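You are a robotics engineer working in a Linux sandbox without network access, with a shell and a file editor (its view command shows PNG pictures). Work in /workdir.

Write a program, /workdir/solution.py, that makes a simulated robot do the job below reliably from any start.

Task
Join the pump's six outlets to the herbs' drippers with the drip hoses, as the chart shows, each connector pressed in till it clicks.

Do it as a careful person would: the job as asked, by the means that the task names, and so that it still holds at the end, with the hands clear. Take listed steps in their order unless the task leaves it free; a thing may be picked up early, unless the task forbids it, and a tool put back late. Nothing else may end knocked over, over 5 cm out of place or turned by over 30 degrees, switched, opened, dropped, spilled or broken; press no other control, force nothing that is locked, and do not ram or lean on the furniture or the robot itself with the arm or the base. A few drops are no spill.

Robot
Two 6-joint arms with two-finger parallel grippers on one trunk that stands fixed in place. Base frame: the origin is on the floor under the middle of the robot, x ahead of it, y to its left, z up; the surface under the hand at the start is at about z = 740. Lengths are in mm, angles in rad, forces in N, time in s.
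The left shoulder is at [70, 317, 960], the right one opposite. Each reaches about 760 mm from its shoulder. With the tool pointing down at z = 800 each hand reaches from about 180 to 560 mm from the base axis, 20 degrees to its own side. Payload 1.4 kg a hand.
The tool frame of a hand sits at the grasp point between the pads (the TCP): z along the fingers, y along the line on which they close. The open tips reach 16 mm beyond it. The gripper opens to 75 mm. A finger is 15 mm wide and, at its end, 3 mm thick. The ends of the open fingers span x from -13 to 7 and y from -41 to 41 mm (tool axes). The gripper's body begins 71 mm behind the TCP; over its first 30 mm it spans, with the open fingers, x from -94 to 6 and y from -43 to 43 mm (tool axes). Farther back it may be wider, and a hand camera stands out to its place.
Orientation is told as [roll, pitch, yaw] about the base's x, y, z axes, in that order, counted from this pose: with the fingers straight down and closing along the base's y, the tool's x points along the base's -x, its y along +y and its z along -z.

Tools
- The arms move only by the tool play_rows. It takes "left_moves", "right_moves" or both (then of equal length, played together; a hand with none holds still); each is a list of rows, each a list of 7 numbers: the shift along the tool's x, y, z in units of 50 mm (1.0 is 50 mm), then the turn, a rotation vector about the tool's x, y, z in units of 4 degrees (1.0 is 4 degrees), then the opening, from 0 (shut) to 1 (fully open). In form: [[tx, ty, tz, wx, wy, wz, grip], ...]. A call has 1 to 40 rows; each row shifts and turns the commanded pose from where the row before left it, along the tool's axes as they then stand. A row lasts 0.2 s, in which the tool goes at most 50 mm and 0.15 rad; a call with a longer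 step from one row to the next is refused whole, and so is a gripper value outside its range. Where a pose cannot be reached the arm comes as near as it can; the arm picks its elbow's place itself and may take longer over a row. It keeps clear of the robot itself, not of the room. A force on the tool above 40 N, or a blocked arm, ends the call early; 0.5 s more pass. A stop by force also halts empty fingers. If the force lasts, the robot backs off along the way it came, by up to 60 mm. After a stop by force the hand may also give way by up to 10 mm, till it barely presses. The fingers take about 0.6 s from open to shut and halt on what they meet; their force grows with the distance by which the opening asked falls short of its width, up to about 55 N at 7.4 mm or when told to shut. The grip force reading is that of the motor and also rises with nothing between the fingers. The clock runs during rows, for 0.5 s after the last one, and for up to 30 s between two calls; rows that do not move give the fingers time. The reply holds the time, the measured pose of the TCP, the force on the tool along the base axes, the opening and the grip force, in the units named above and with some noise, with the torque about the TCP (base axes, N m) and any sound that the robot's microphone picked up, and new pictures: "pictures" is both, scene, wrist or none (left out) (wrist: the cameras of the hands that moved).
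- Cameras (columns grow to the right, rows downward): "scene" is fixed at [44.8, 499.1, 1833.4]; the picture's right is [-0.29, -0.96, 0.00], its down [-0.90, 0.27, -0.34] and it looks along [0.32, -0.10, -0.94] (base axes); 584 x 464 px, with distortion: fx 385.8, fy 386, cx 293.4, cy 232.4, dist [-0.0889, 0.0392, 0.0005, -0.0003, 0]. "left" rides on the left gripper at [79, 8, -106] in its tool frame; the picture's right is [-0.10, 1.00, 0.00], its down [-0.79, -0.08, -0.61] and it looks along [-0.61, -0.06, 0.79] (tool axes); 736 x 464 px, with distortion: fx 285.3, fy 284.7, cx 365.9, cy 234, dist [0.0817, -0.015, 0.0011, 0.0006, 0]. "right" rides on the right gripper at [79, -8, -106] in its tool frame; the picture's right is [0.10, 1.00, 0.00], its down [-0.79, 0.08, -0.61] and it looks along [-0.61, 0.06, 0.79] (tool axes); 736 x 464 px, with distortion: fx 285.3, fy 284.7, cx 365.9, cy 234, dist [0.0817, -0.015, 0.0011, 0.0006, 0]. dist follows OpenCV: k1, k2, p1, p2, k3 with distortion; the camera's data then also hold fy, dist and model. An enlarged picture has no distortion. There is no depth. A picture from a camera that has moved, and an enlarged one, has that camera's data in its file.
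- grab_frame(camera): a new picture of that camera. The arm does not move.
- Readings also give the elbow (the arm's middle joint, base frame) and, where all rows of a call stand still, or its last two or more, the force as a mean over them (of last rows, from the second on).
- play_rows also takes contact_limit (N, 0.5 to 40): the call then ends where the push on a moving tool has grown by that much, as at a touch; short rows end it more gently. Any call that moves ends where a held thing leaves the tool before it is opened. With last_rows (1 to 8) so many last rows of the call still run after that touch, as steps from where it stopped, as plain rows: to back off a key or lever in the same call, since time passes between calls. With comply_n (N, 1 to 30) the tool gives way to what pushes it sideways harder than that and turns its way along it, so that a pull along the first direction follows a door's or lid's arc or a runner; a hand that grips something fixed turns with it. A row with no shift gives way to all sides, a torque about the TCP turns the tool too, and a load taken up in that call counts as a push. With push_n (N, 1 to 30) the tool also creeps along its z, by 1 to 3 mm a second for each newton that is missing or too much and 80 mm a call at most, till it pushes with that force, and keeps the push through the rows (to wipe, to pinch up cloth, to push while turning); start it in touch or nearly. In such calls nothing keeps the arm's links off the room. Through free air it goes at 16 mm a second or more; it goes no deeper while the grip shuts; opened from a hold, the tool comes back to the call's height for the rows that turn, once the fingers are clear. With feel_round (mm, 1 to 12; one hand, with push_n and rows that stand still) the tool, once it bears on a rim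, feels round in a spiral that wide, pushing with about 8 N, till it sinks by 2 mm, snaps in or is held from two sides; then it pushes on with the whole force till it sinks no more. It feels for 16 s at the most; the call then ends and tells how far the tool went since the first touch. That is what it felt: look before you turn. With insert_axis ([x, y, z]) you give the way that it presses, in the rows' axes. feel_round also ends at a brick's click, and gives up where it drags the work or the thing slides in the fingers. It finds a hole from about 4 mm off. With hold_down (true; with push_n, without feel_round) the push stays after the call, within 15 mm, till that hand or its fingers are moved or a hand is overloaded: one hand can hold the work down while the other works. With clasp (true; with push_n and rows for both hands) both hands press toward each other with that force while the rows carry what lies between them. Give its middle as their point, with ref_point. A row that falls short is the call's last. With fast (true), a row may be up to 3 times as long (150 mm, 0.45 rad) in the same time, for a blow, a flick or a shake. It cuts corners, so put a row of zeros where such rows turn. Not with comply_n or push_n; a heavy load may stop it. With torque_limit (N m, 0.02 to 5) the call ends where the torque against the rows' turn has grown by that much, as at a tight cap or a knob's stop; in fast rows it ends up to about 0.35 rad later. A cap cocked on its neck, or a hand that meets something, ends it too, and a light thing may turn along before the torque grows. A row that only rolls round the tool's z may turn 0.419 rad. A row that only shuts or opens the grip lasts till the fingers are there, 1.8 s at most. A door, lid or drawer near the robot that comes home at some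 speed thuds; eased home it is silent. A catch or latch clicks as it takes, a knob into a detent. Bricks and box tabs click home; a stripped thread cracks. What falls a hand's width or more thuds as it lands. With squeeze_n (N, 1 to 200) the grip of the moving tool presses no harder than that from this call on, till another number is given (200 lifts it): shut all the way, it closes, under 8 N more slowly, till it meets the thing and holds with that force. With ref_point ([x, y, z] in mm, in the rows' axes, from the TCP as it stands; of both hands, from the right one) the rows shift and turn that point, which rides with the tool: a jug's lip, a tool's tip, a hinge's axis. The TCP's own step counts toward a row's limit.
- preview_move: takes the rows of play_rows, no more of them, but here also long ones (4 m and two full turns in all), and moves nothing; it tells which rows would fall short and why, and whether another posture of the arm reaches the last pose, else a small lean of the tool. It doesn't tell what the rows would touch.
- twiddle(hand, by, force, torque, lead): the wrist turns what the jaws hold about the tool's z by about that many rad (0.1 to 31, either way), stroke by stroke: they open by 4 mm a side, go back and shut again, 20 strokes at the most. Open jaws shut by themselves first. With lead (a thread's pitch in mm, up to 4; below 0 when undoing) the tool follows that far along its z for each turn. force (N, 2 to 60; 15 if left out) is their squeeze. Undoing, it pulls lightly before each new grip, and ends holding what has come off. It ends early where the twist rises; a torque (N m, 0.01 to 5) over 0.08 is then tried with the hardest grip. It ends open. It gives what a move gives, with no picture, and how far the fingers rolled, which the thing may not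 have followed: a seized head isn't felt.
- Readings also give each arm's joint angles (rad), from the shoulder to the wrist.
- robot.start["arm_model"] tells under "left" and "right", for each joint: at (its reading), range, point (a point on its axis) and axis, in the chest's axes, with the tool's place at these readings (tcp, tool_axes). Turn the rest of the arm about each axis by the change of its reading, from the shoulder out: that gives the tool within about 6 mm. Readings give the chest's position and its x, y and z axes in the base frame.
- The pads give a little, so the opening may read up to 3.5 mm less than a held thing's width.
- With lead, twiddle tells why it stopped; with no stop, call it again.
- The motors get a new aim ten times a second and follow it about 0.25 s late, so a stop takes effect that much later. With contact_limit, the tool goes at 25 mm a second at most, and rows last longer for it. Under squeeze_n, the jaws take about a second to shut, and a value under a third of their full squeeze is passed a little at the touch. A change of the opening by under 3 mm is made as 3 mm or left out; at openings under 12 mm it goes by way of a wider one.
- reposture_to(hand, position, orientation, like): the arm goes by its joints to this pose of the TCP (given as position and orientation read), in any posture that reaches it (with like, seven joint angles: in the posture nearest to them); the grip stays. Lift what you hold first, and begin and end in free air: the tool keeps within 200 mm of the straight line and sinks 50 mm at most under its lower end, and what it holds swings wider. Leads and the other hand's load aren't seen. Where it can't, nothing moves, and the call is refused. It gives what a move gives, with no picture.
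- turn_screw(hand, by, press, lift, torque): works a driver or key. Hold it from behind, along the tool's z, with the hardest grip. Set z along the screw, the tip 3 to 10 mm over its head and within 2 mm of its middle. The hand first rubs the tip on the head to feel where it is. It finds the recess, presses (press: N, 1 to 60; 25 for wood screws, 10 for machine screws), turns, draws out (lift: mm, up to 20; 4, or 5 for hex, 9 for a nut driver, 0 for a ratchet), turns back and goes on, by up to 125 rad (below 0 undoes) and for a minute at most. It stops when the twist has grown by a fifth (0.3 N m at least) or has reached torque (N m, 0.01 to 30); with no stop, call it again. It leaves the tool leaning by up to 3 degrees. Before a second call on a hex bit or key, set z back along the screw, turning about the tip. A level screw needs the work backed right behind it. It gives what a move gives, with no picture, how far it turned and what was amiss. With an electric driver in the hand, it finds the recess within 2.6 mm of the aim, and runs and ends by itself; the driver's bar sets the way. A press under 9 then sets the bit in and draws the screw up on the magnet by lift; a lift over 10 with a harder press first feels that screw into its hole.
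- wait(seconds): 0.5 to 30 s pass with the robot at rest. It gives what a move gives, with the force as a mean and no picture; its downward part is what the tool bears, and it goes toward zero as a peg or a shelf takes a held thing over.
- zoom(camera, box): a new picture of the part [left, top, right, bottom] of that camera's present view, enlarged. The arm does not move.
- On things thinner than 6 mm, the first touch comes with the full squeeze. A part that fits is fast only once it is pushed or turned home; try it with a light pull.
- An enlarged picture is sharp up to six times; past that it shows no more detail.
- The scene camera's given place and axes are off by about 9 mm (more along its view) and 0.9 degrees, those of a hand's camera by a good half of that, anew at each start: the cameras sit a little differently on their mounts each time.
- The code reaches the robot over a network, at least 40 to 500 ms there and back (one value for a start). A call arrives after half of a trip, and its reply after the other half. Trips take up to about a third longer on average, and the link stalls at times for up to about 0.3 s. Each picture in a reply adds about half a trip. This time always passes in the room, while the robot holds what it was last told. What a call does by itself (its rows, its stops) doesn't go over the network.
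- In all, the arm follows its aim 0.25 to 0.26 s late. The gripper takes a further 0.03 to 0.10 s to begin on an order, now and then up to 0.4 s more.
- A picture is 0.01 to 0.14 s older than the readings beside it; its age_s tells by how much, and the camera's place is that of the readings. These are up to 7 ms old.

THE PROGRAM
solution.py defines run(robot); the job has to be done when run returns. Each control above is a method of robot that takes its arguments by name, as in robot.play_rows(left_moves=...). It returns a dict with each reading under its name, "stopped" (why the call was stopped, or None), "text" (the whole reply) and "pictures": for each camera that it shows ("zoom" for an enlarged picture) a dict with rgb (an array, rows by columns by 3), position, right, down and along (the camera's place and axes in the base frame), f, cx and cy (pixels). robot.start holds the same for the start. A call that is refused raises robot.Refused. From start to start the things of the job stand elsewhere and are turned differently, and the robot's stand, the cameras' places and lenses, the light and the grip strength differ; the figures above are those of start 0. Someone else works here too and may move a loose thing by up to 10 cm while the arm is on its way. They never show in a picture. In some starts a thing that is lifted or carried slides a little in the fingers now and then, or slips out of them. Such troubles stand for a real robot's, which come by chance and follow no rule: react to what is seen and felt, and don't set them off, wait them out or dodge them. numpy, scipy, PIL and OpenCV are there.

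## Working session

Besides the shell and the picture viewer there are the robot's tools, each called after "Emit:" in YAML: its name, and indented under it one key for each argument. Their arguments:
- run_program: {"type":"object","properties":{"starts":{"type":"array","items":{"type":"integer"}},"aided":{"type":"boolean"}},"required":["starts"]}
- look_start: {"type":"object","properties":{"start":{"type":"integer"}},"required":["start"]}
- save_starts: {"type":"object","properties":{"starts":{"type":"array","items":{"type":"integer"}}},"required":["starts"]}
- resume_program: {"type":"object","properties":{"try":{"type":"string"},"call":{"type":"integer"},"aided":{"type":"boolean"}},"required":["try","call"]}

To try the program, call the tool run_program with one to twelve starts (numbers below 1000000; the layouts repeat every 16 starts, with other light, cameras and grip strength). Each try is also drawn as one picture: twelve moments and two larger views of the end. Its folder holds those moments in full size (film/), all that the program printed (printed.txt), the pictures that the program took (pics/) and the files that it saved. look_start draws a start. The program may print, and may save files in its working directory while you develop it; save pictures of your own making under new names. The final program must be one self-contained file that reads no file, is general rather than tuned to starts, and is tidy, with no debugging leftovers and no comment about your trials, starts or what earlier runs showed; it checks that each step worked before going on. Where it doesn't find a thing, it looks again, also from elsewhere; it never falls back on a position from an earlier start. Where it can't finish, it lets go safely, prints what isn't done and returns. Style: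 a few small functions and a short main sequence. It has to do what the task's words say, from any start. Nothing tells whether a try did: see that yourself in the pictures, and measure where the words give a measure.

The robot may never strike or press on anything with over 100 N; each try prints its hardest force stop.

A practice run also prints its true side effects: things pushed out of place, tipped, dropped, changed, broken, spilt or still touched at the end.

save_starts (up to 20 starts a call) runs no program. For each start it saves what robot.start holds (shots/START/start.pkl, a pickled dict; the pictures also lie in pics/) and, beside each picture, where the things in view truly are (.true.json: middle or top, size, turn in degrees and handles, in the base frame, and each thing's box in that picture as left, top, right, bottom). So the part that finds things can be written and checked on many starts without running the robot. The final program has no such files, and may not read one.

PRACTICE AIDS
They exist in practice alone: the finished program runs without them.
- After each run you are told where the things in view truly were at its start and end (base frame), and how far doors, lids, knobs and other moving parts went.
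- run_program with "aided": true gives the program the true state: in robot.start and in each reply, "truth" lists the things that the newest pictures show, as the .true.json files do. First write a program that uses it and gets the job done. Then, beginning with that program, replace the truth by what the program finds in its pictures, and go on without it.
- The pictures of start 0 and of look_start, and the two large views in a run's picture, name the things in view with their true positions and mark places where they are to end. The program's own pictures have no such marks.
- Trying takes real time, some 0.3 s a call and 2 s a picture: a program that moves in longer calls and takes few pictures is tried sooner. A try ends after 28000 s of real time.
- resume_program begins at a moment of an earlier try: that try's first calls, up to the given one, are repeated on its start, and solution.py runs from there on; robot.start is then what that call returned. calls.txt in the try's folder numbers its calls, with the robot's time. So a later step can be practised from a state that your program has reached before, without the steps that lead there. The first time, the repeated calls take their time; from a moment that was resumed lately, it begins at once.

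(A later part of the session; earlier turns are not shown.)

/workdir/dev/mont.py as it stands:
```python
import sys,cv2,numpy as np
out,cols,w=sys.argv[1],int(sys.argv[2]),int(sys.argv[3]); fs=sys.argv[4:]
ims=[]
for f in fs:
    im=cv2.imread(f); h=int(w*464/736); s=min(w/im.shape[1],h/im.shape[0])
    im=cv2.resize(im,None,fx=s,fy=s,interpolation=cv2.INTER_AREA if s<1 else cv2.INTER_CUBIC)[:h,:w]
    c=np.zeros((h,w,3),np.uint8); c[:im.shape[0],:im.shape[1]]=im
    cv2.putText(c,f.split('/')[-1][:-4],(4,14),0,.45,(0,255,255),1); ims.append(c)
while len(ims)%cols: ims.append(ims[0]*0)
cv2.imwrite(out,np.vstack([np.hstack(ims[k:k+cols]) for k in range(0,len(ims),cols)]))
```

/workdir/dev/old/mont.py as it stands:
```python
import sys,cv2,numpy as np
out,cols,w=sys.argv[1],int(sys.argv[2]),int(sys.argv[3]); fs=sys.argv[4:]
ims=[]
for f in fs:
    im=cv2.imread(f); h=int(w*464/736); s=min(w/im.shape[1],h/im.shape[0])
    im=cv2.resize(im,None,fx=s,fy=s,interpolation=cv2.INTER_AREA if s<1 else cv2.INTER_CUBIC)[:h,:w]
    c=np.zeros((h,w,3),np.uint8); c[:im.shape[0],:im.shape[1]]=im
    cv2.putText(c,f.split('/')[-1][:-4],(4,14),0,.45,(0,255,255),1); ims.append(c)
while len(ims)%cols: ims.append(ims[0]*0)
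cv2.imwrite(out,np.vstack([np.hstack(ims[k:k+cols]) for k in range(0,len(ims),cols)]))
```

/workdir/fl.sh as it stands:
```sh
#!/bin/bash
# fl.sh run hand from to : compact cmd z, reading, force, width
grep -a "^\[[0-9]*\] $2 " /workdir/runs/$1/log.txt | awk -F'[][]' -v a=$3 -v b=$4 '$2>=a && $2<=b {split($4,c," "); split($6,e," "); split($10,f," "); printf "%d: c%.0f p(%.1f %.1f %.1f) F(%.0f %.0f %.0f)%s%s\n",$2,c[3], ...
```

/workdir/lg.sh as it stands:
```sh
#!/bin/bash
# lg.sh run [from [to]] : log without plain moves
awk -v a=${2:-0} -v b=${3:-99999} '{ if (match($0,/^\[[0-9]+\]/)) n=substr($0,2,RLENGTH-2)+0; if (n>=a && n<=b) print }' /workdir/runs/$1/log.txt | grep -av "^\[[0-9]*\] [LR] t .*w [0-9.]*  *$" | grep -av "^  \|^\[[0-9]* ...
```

View /workdir/tmp/m.jpg

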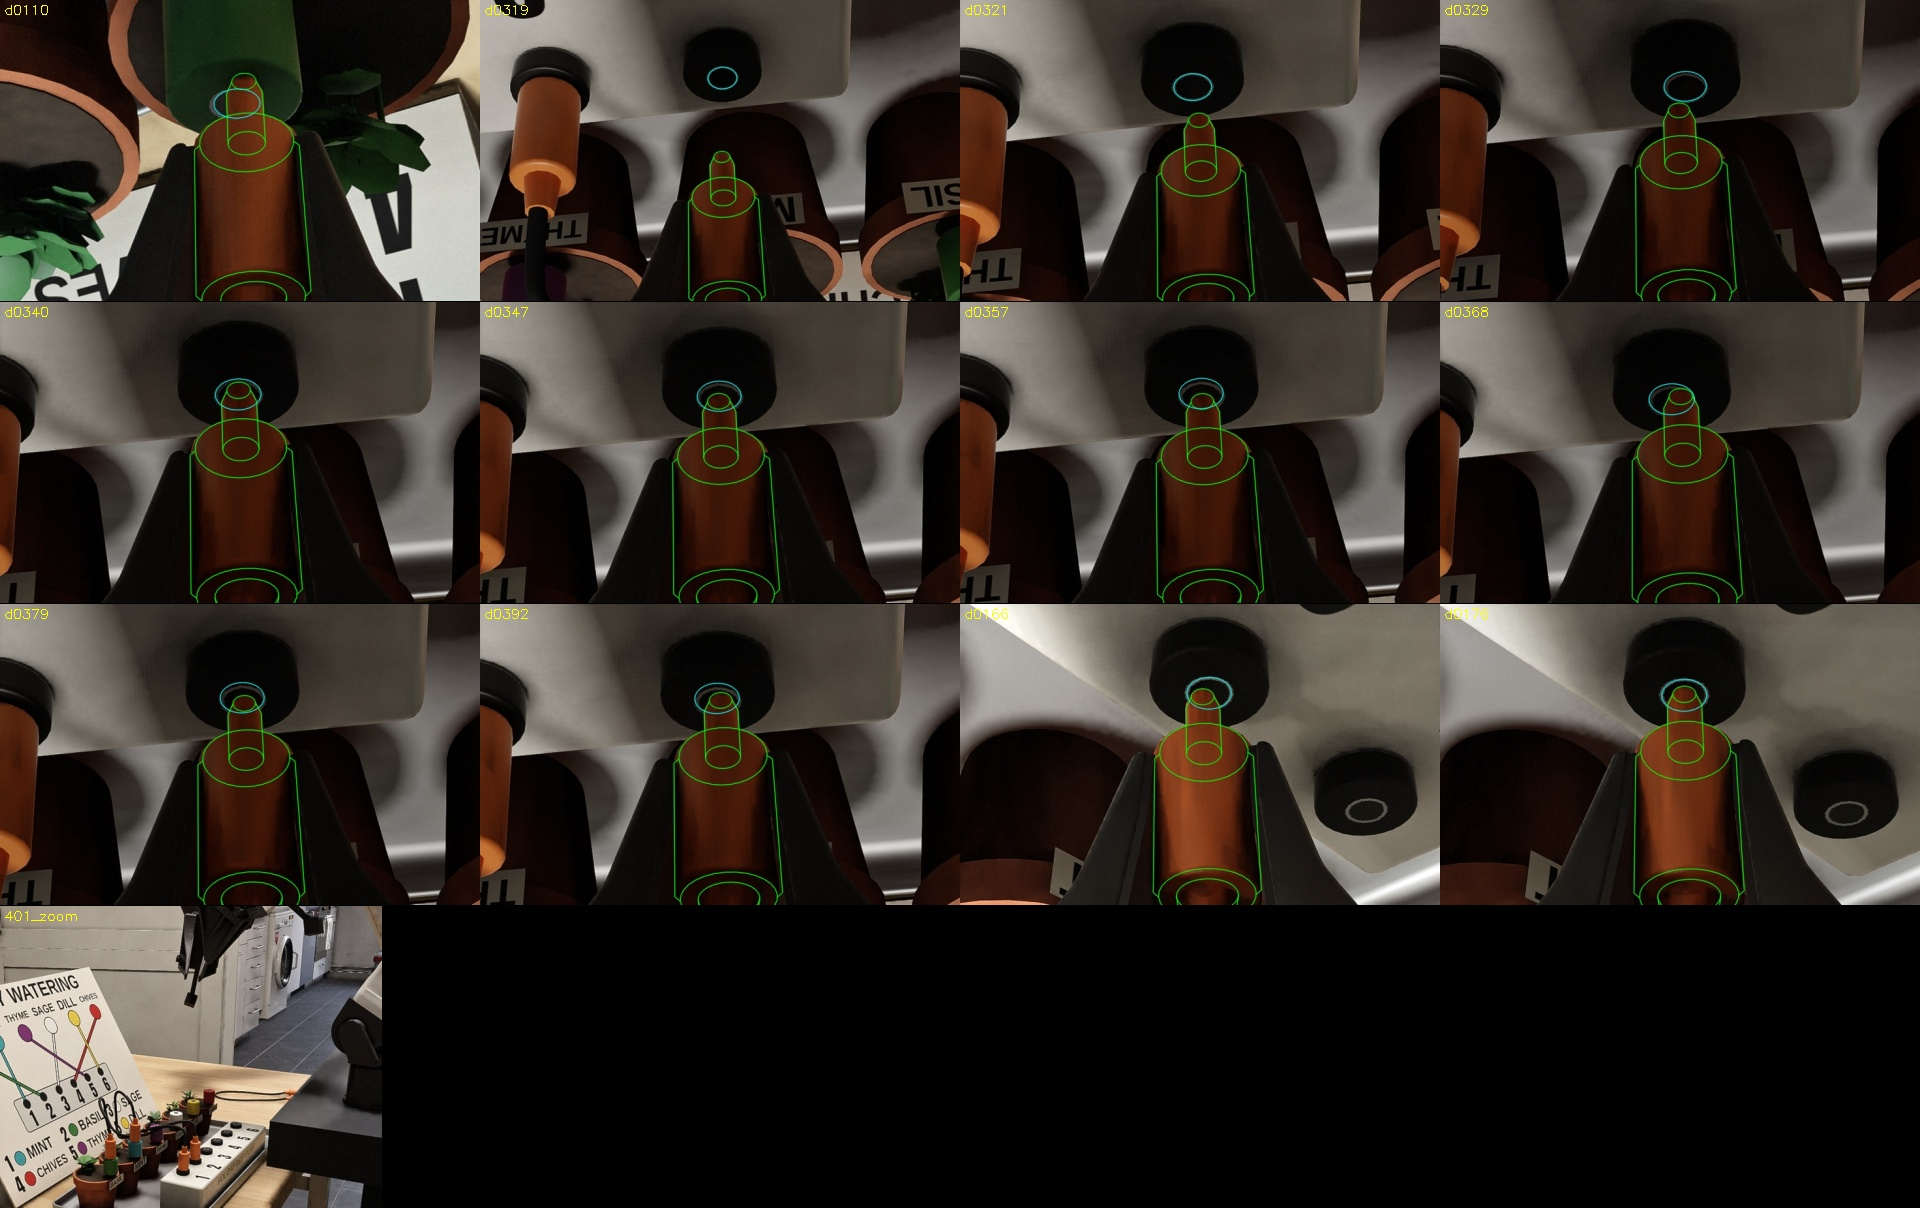

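```bash
cd /workdir && ./lg.sh 027_start9 115 206 | grep -av "held\|meeting" | cut -c1-130 | awk -F'[][]' '$2<=151 || $2>=192'; ./fl.sh 027_start9 R 139 151;  ./fl.sh 027_start9 R 195 206; grep -ah "pin held" runs/027*/log.txt | cut -c1-100; python3 dev/mont.py tmp/m.jpg 4 480 $(ls runs/027_start9/d0*.jpg | awk -F'd0' '($2+0>=118 && $2+0<=151) || $2+0>=192')
```

```text
[127] L t 230.6 2 cmd [418.6 151.9 864. ] err [0.4 0.3 0.9] [0.2 0. 0.2] F [-3.1 -0.1 0. ] w 12.7 ['the left forearm leant on some
[128] TROUBLE the second end does not lie free join>take_second_end
[139] lying (([362.53, -36.24, 759.42]), ([-0.39, -0.92, 0.03])) 5.1769577e-05
[139] lying (([397.6 , -64.62, 757.43]), ([-0.49, -0.87, -0.02])) 6.5888555e-05
[139] best (([362.53, -36.24, 759.42]), ([-0.39, -0.92, 0.03]), -32) 0.29948232
[141] fit [362. -46.92 751. ] [-0.06 -0.87 -0.49] moved [ -0.53 -10.68 -8.42] 0.92
[143] fit [356.6 -46.86 747.85] [-0.07 -0.86 -0.5 ] moved [-5.39 0.05 -3.15] 0.91
[146] fit [353.66 -45.3 748.99] [-0.06 -0.87 -0.49] moved [-2.94 1.57 1.14] 0.7
[151] TROUBLE the pin was missed join>fetch>pick_pin
[192] seen (([391.18, 52.15, 760.99]), ([ 0.58, -0.82, 0.02])) 1.1701652523447967 0.014042891
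[194] fit [391.66 59.02 745.91] [ 0.57 -0.82 -0.02] moved [ 0.48 6.86 -15.08] 0.94
[196] fit [386.13 65.36 746.83] [ 0.56 -0.83 0. ] moved [-5.54 6.34 0.92] 0.95
[199] fit [384.49 72.55 748.36] [ 0.56 -0.83 0.01] moved [-1.63 7.19 1.53] 0.96
[206] TROUBLE the pin was missed join>take_second_end>pick_pin
140: c840 p(355.8 -54.5 841.1) F(2 1 -0) w 26.0 	142: c780 p(362.3 -68.6 781.0) F(-2 -0 1) w 26.0 	144: c759 p(358.1 -67.0 763.1) F(0 -4 13) w 19.8 
145: c765 p(357.8 -66.8 764.6) F(1 0 -1) w 20.0 	147: c765 p(354.8 -66.1 764.8) F(1 1 -0) w 20.0 	148: c765 p(353.9 -66.2 765.2) F(1 0 -0) w 20.0 
149: c765 p(353.9 -66.4 765.5) F(0 0 -1) w 8.0 	150: c762 p(353.5 -58.5 763.9) F(-2 -3 6) w 8.0 	151: c762 p(352.7 -58.7 764.1) F(-2 -2 2) w 0.0 
195: c775 p(402.1 43.8 780.8) F(-1 -2 4) w 26.4 	197: c758 p(399.4 50.3 765.6) F(0 -4 7) w 20.1 	198: c768 p(398.9 48.3 768.8) F(-1 -4 3) w 20.2 
200: c768 p(395.2 48.5 769.9) F(-4 -10 4) w 20.1 	201: c768 p(395.4 49.2 769.8) F(-2 -8 4) w 20.0 	202: c768 p(395.4 48.9 770.0) F(-1 -6 5) w 20.1 
203: c768 p(395.3 48.8 769.9) F(-2 -8 4) w 20.0 	204: c768 p(395.7 51.3 770.1) F(0 -5 4) w 7.8 	205: c765 p(392.8 55.0 767.4) F(-1 -8 6) w 7.8 
206: c765 p(391.5 54.9 766.7) F(2 -7 4) w 0.0 		
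[113] pin held (array([-6.77, -1.32, 15.16]), array([ 0.99,  0.  , -0.16]))
[148] pin held (array([-4.08, -0.57, 17.14]), array([ 0.89,  0.  , -0.46]))
[233] pin held (array([-5.71, -1.73, 16.33]), array([ 0.86,  0.  , -0.51]))
[268] pin held (array([-3.39, -1.28, 19.15]), array([ 0.92,  0.01, -0.39]))
[54] pin held (array([-7.61,  0.89, 12.98]), array([ 0.95, -0.  , -0.32]))
[89] pin held (array([-3.47, -0.66, 16.5 ]), array([ 0.93, -0.  , -0.37]))
[69] pin held (array([-3.62,  0.62, 18.26]), array([ 0.84, -0.  , -0.54]))
[100] pin held (array([-4.65,  0.52, 14.96]), array([ 0.87,  0.  , -0.49]))
[223] pin held (array([-2.63, -0.78, 18.62]), array([ 0.97, -0.  , -0.26]))
[256] pin held (array([-4.27, -0.35, 18.87]), array([ 0.85, -0.  , -0.53]))
[103] pin held (array([-3.19,  1.69, 17.51]), array([ 0.97,  0.  , -0.24]))
[173] pin held (array([-1.82,  2.21, 17.03]), array([ 0.88,  0.  , -0.48]))
```

View /workdir/tmp/m.jpg

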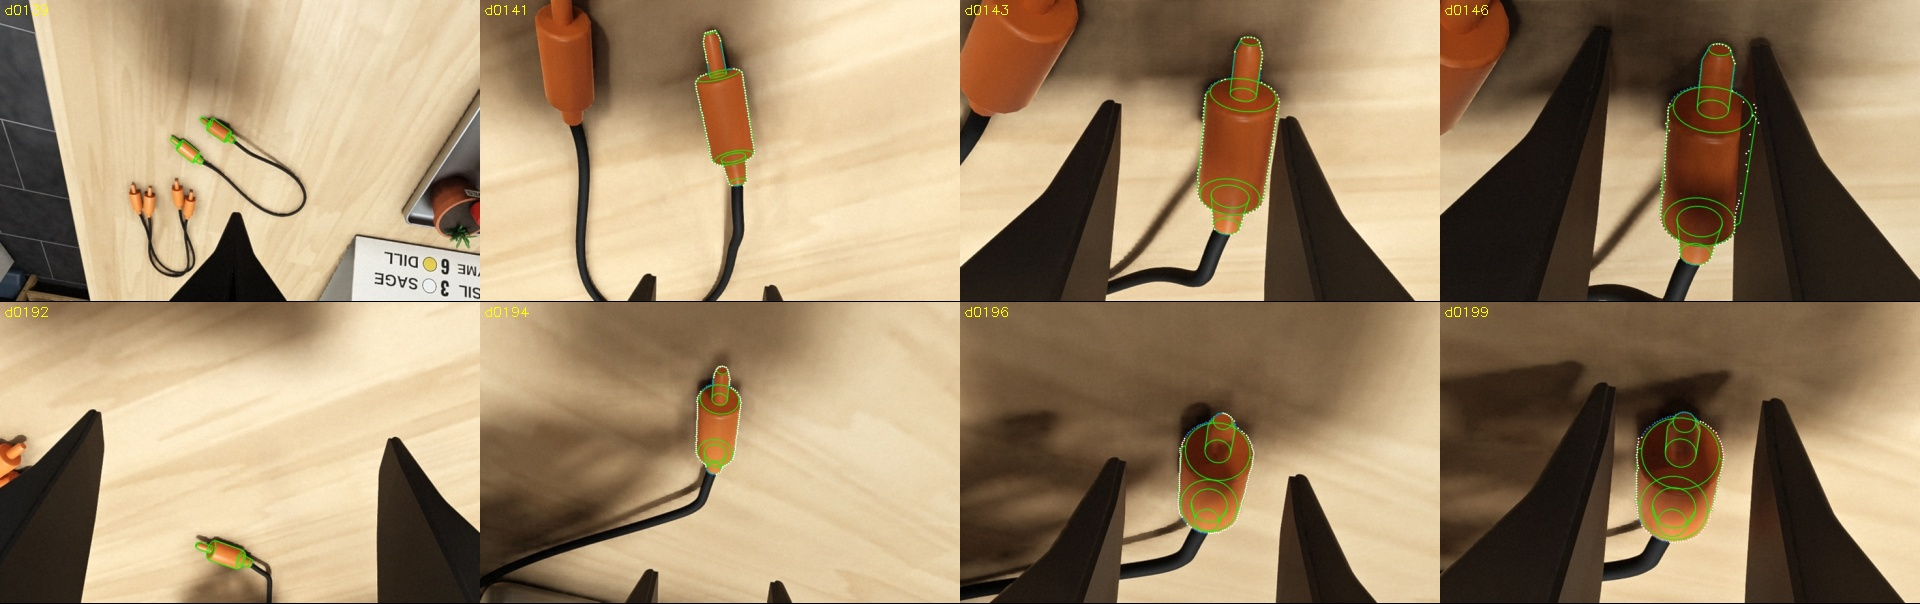

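```bash
cd /workdir; wc -l dev/*.py; ls; cat mk.sh lg.sh fl.sh
```

```text
  149 dev/arm.py
   80 dev/arm_old.py
   25 dev/ba0.py
  119 dev/con.py
   59 dev/dbg.py
   29 dev/e1.py
   28 dev/e10.py
   25 dev/e11.py
   30 dev/e12.py
   14 dev/e13.py
   15 dev/e14.py
   26 dev/e15.py
   19 dev/e2.py
   21 dev/e3.py
   20 dev/e4.py
   27 dev/e5.py
   16 dev/e6.py
   16 dev/e7.py
   14 dev/e8.py
   26 dev/e9.py
    7 dev/ed.py
  257 dev/job.py
   30 dev/kin.py
   10 dev/mont.py
    9 dev/off.py
  279 dev/sk.py
    8 dev/t1.py
   10 dev/t10.py
   10 dev/t11.py
   19 dev/t12.py
   27 dev/t13.py
   12 dev/t2.py
    9 dev/t3.py
   14 dev/t4.py
   20 dev/t5.py
    7 dev/t6.py
   12 dev/t7.py
    5 dev/t8.py
   12 dev/t9.py
   10 dev/t_ik.py
   13 dev/t_tip.py
  127 dev/tray.py
   32 dev/util.py
   49 dev/vis.py
 1746 total
dev
fl.sh
lg.sh
mk.sh
pics
runs
shots
solution.py
start0
tmp
#!/bin/bash
cd /workdir; cat dev/arm.py dev/vis.py dev/con.py dev/tray.py dev/sk.py "$@" dev/dbg.py > solution.py; python3 -m pyflakes solution.py 2>/dev/null; python3 -c "compile(open('solution.py').read(),'s','exec')"
#!/bin/bash
# lg.sh run [from [to]] : log without plain moves
awk -v a=${2:-0} -v b=${3:-99999} '{ if (match($0,/^\[[0-9]+\]/)) n=substr($0,2,RLENGTH-2)+0; if (n>=a && n<=b) print }' /workdir/runs/$1/log.txt | grep -av "^\[[0-9]*\] [LR] t .*w [0-9.]*  *$" | grep -av "^  \|^\[[0-9]*\]    at\|^$" | sed 's/array//g; s/np.float64//g; s/  */ /g; s/ out of reach, approached as far as the arm can//' | cut -c1-${W:-230}
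#!/bin/bash
# fl.sh run hand from to : compact cmd z, reading, force, width
grep -a "^\[[0-9]*\] $2 " /workdir/runs/$1/log.txt | awk -F'[][]' -v a=$3 -v b=$4 '$2>=a && $2<=b {split($4,c," "); split($6,e," "); split($10,f," "); printf "%d: c%.0f p(%.1f %.1f %.1f) F(%.0f %.0f %.0f)%s%s\n",$2,c[3],c[1]+e[1],c[2]+e[2],c[3]+e[3],f[1],f[2],f[3],$11,$12}' | sed 's/  */ /g' | paste - - -
```

```bash
cd /workdir/dev; cat arm.py vis.py
```

```text
from functools import cached_property
from itertools import product

import cv2
import numpy as np
from scipy.ndimage import gaussian_filter1d
from scipy.optimize import least_squares, linear_sum_assignment
from scipy.spatial.transform import Rotation as Rot

UP = np.array([0.0, 0.0, 1.0])
DOWN = np.diag([-1.0, 1.0, -1.0])
CAMERA = np.array([88.0, 0, -118])
def rv(v): return Rot.from_rotvec(v).as_matrix()
def rlog(R): return Rot.from_matrix(R).as_rotvec()
def unit(v): return np.asarray(v, float) / np.linalg.norm(v)
def ori(yaw, tilt=0, lean=0):
    """yaw 0: camera toward the robot; tilt>0: camera on top"""
    return Rot.from_euler('ZXY', [yaw, lean, tilt], degrees=True).as_matrix() @ DOWN

class Kin:
    def __init__(s, m, chest):
        P = np.array(m['point']) + chest; A = np.array(m['axis']); q = np.array(m['at'])
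        R = np.array(m['tool_axes']).T
        s.sign = np.sign(A[0, 2]); s.base = np.r_[P[0, :2], P[1, 2]]
        s.r0 = np.linalg.norm(P[1] - s.base)
        W = P[6] + A[6] * (A[6] @ (P[5] - P[6]))
        s.L = [np.linalg.norm(v) for v in (P[3] - P[1], P[4] - P[3], W - P[4])]
        s.crank = q[1] + q[3] - np.arccos((P[4, 2] - P[3, 2]) / s.L[1])
        s.w = R.T @ (W - np.array(m['tcp']) - chest)
        s.lo, s.hi = np.delete(np.array(m['range']), 2, 0).T
    def fk(s, q):
        a = np.array([q[1], q[1] + q[2] - s.crank, q[1] + q[2] + q[3]]); az = s.sign * q[0]
        r = s.r0 + np.sin(a) @ s.L
        R = rv(UP * az) @ Rot.from_euler('YXZ', [a[2], s.sign * (q[4] - np.pi / 2), s.sign * q[5]]).as_matrix()
        return s.base + [r * np.cos(az), r * np.sin(az), np.cos(a) @ s.L] - R @ s.w, R
    def ik(s, p, R):
        W = p + R @ s.w - s.base; az = np.arctan2(W[1], W[0])
        th, ph, ps = Rot.from_matrix(rv(-UP * az) @ R).as_euler('YXZ'); th %= 2 * np.pi
        r, z = np.hypot(*W[:2]) - s.r0 - s.L[2] * np.sin(th), W[2] - s.L[2] * np.cos(th)
        c = (r * r + z * z - s.L[0] ** 2 - s.L[1] ** 2) / (2 * s.L[0] * s.L[1])
        e = np.arccos(np.clip(c, -1, 1))
        q1 = np.arctan2(r, z) - np.arctan2(s.L[1] * np.sin(e), s.L[0] + s.L[1] * np.cos(e))
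        return np.array([s.sign * az, q1, e + s.crank, th - q1 - e - s.crank, np.pi / 2 + s.sign * ph, s.sign * ps])
    def margin(s, p, R):
        q = s.ik(np.asarray(p, float), R)
        return min((q - s.lo).min(), (s.hi - q).min(), q[2] - s.crank - 0.3)


class Trouble(Exception):
    """A step did not work."""


class Arm(Kin):
    def __init__(s, robot, name):
        super().__init__(robot.start['arm_model'][name], np.array(robot.start['chest position']))
        s.robot, s.name = robot, name
        s.read(robot.start); s.p, s.R = s.pm, s.Rm; s.g = s.width
        s.lens = View(robot.start['pictures'].get(name) or robot.grab_frame(camera=name)['pictures'][name])
        s.lens.pos, s.lens.R = s.Rm.T @ (s.lens.pos - s.pm), s.Rm.T @ s.lens.R
        s.offset, s.tint, s.held, s.heard = np.zeros(3), 1.0, None, ''

    def read(s, r):
        s.pm = np.array(r[s.name + '_position']); s.Rm = Rot.from_euler('xyz', r[s.name + '_orientation']).as_matrix() @ DOWN
        s.width = r[s.name + '_grip_width']; s.force = np.array(r[s.name + '_force'])

    def row(s, p, R):
        row = np.r_[s.R.T @ (p - s.p) / 50, np.degrees(rlog(s.R.T @ R)) / 4, np.clip(s.g / 75, 0, 1)]
        s.p, s.R = p, R
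        return row.tolist()

    def route(s, *stops, step=35):
        """Go through the poses in straight lines, or by the joints where a line is out of reach."""
        poses = [(s.p, s.R)]
        for stop in stops:
            leg = straight(poses[-1], stop, row_count(poses[-1], stop, step))
            if min(s.margin(*pose) for pose in leg) < 0.01 < s.margin(*stop):
                a, b = s.ik(*poses[-1]), s.ik(*stop)
                leg = [s.fk(q) for q in np.linspace(a, b, int(np.abs(b - a).sum() / 0.07) + 2)]
            poses += leg
        return play({s: poses[1:]})

    def line(s, p, R=None, step=35):
        return s.route((p, s.R if R is None else R), step=step)

    def camera_room(s, p, R):
        """How far the hand camera stays from the robot's own platform and shoulder."""
        c = p + R @ CAMERA
        return min(max(c[0] - 180, c[2] - 890, abs(c[1]) - 450), np.hypot(*(c - s.base)[:2]) - 85)

    def settle(s, p, R=None, step=35, within=0.8):
        s.line(p, R, step)
        for _ in range(3):
            if np.linalg.norm(s.pm - p) < within:
                break
            play({s: [(p + 0.15 * k * UP, s.R) for k in (1, 2, 3, 2, 1, 0)]})

    def grip(s, g):
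        s.g = g
        if g:
            s.held = None
        return play({s: [(s.p, s.R)] * 2})

    def look(s):
        return View(s.robot.grab_frame(camera=s.name)['pictures'][s.name], s.Rm @ s.offset, s.tint)

    def zoom(s, P, radius):
        X = s.Rm.T @ (P - s.pm) - s.offset
        size = np.array(s.lens.rgb.shape[1::-1])
        half = size * np.clip(radius * s.lens.f[1] / ((X - s.lens.pos) @ s.lens.R[:, 2]) / size[1], 1 / 12, 0.45)
        mid = np.clip(s.lens.project(X), half, size - half)
        r = s.robot.zoom(camera=s.name, box=[int(x) for x in np.r_[mid - half, mid + half]])
        if s.name + '_position' in r: s.read(r)
        return View(r['pictures']['zoom'], s.Rm @ s.offset, s.tint)

    def to_tool(s, face, axis): return s.Rm.T @ (face - s.pm), s.Rm.T @ axis
    def to_base(s, face, axis): return s.pm + s.Rm @ face, s.Rm @ axis


def row_count(a, b, step):
    return int(max(np.linalg.norm(b[0] - a[0]) / step, np.linalg.norm(rlog(a[1].T @ b[1])) / 0.12) - 1e-6) + 1


def straight(a, b, n):
    turn = rlog(a[1].T @ b[1])
    return [(a[0] + (b[0] - a[0]) * k / n, a[1] @ rv(turn * k / n)) for k in range(1, n + 1)]


def together(goals):
    n = max(row_count((hand.p, hand.R), goal, 30) for hand, goal in goals.items())
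    play({hand: straight((hand.p, hand.R), goal, n) for hand, goal in goals.items()})


def play(plans):
    """Take each hand through its poses; raises Trouble if that is cut short or something is lost on the way."""
    first = next(iter(plans))
    for k in range(0, len(plans[first]), 40):
        reply = first.robot.play_rows(**{hand.name + '_moves': [hand.row(*pose) for pose in poses[k:k + 40]] for hand, poses in plans.items()})
        trouble = reply['stopped']
        for hand in plans:
            hand.read(reply)
            hand.heard += str(reply.get('heard') or '')
            if reply['stopped'] or np.linalg.norm(hand.pm - hand.p) > 25:
                hand.p, hand.R = hand.pm, hand.Rm
                trouble = trouble or f'the {hand.name} hand fell short'
            if hand.held and hand.width < 1.5:
                hand.held, trouble = None, f'a connector slipped from the {hand.name} hand'
        if trouble:
            raise Trouble(trouble)
    return reply


class View:
    """A picture with its camera's place."""

    def __init__(s, pic, shift=0.0, tint=1.0):
        s.tint = tint
        s.rgb = np.ascontiguousarray(pic['rgb'], dtype=np.float32)
        s.pos = np.array(pic['position'], float) + shift
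        s.R = Rot.from_matrix(np.array([pic['right'], pic['down'], pic['along']]).T).as_matrix()
        s.f = np.array([pic['f'], pic.get('fy', pic['f'])])
        s.c = np.array([pic['cx'], pic['cy']])
        s.dist = np.array(pic.get('dist', np.zeros(5)), float)

    @cached_property
    def orange(s):
        return orangeness(s.rgb, s.tint)

    def scale(s, P):
        """Pixels per mm at P."""
        return s.f[0] / max((P - s.pos) @ s.R[:, 2], 30)

    def project(s, P):
        X = (np.asarray(P, float) - s.pos) @ s.R
        xy = np.clip(X[..., :2] / np.maximum(X[..., 2:], 1e-3), -50, 50)
        x, y = xy[..., 0], xy[..., 1]
        k1, k2, p1, p2 = s.dist[:4]
        rr = np.minimum(x * x + y * y, 3.0)
        k = 1 + k1 * rr + k2 * rr * rr + 2 * (p1 * y + p2 * x)
        return np.stack([x * k + p2 * rr, y * k + p1 * rr], -1) * s.f + s.c

    def rays(s, uv):
        xy = ((np.asarray(uv, float) - s.c) / s.f).reshape(-1, 1, 2)
        xy = cv2.undistortPoints(xy, np.eye(3), s.dist).reshape(-1, 2)
        d = np.c_[xy, np.ones(len(xy))] @ s.R.T
        return d / np.linalg.norm(d, axis=1, keepdims=True)

    def sample(s, P, image=None, outside=0.0):
        uv = s.project(P).astype(np.float32)
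        return cv2.remap(s.rgb if image is None else image, uv[..., 0], uv[..., 1], cv2.INTER_LINEAR, borderValue=(outside,) * 3)


def blur(image, sigma):
    return cv2.GaussianBlur(np.float32(image), (0, 0), sigma)


def plane(origin, u, v, us, vs):
    """Grid of points: rows go along u, columns along v."""
    return np.asarray(origin, float) + np.multiply.outer(us, u)[:, None] + np.multiply.outer(vs, v)[None]
```

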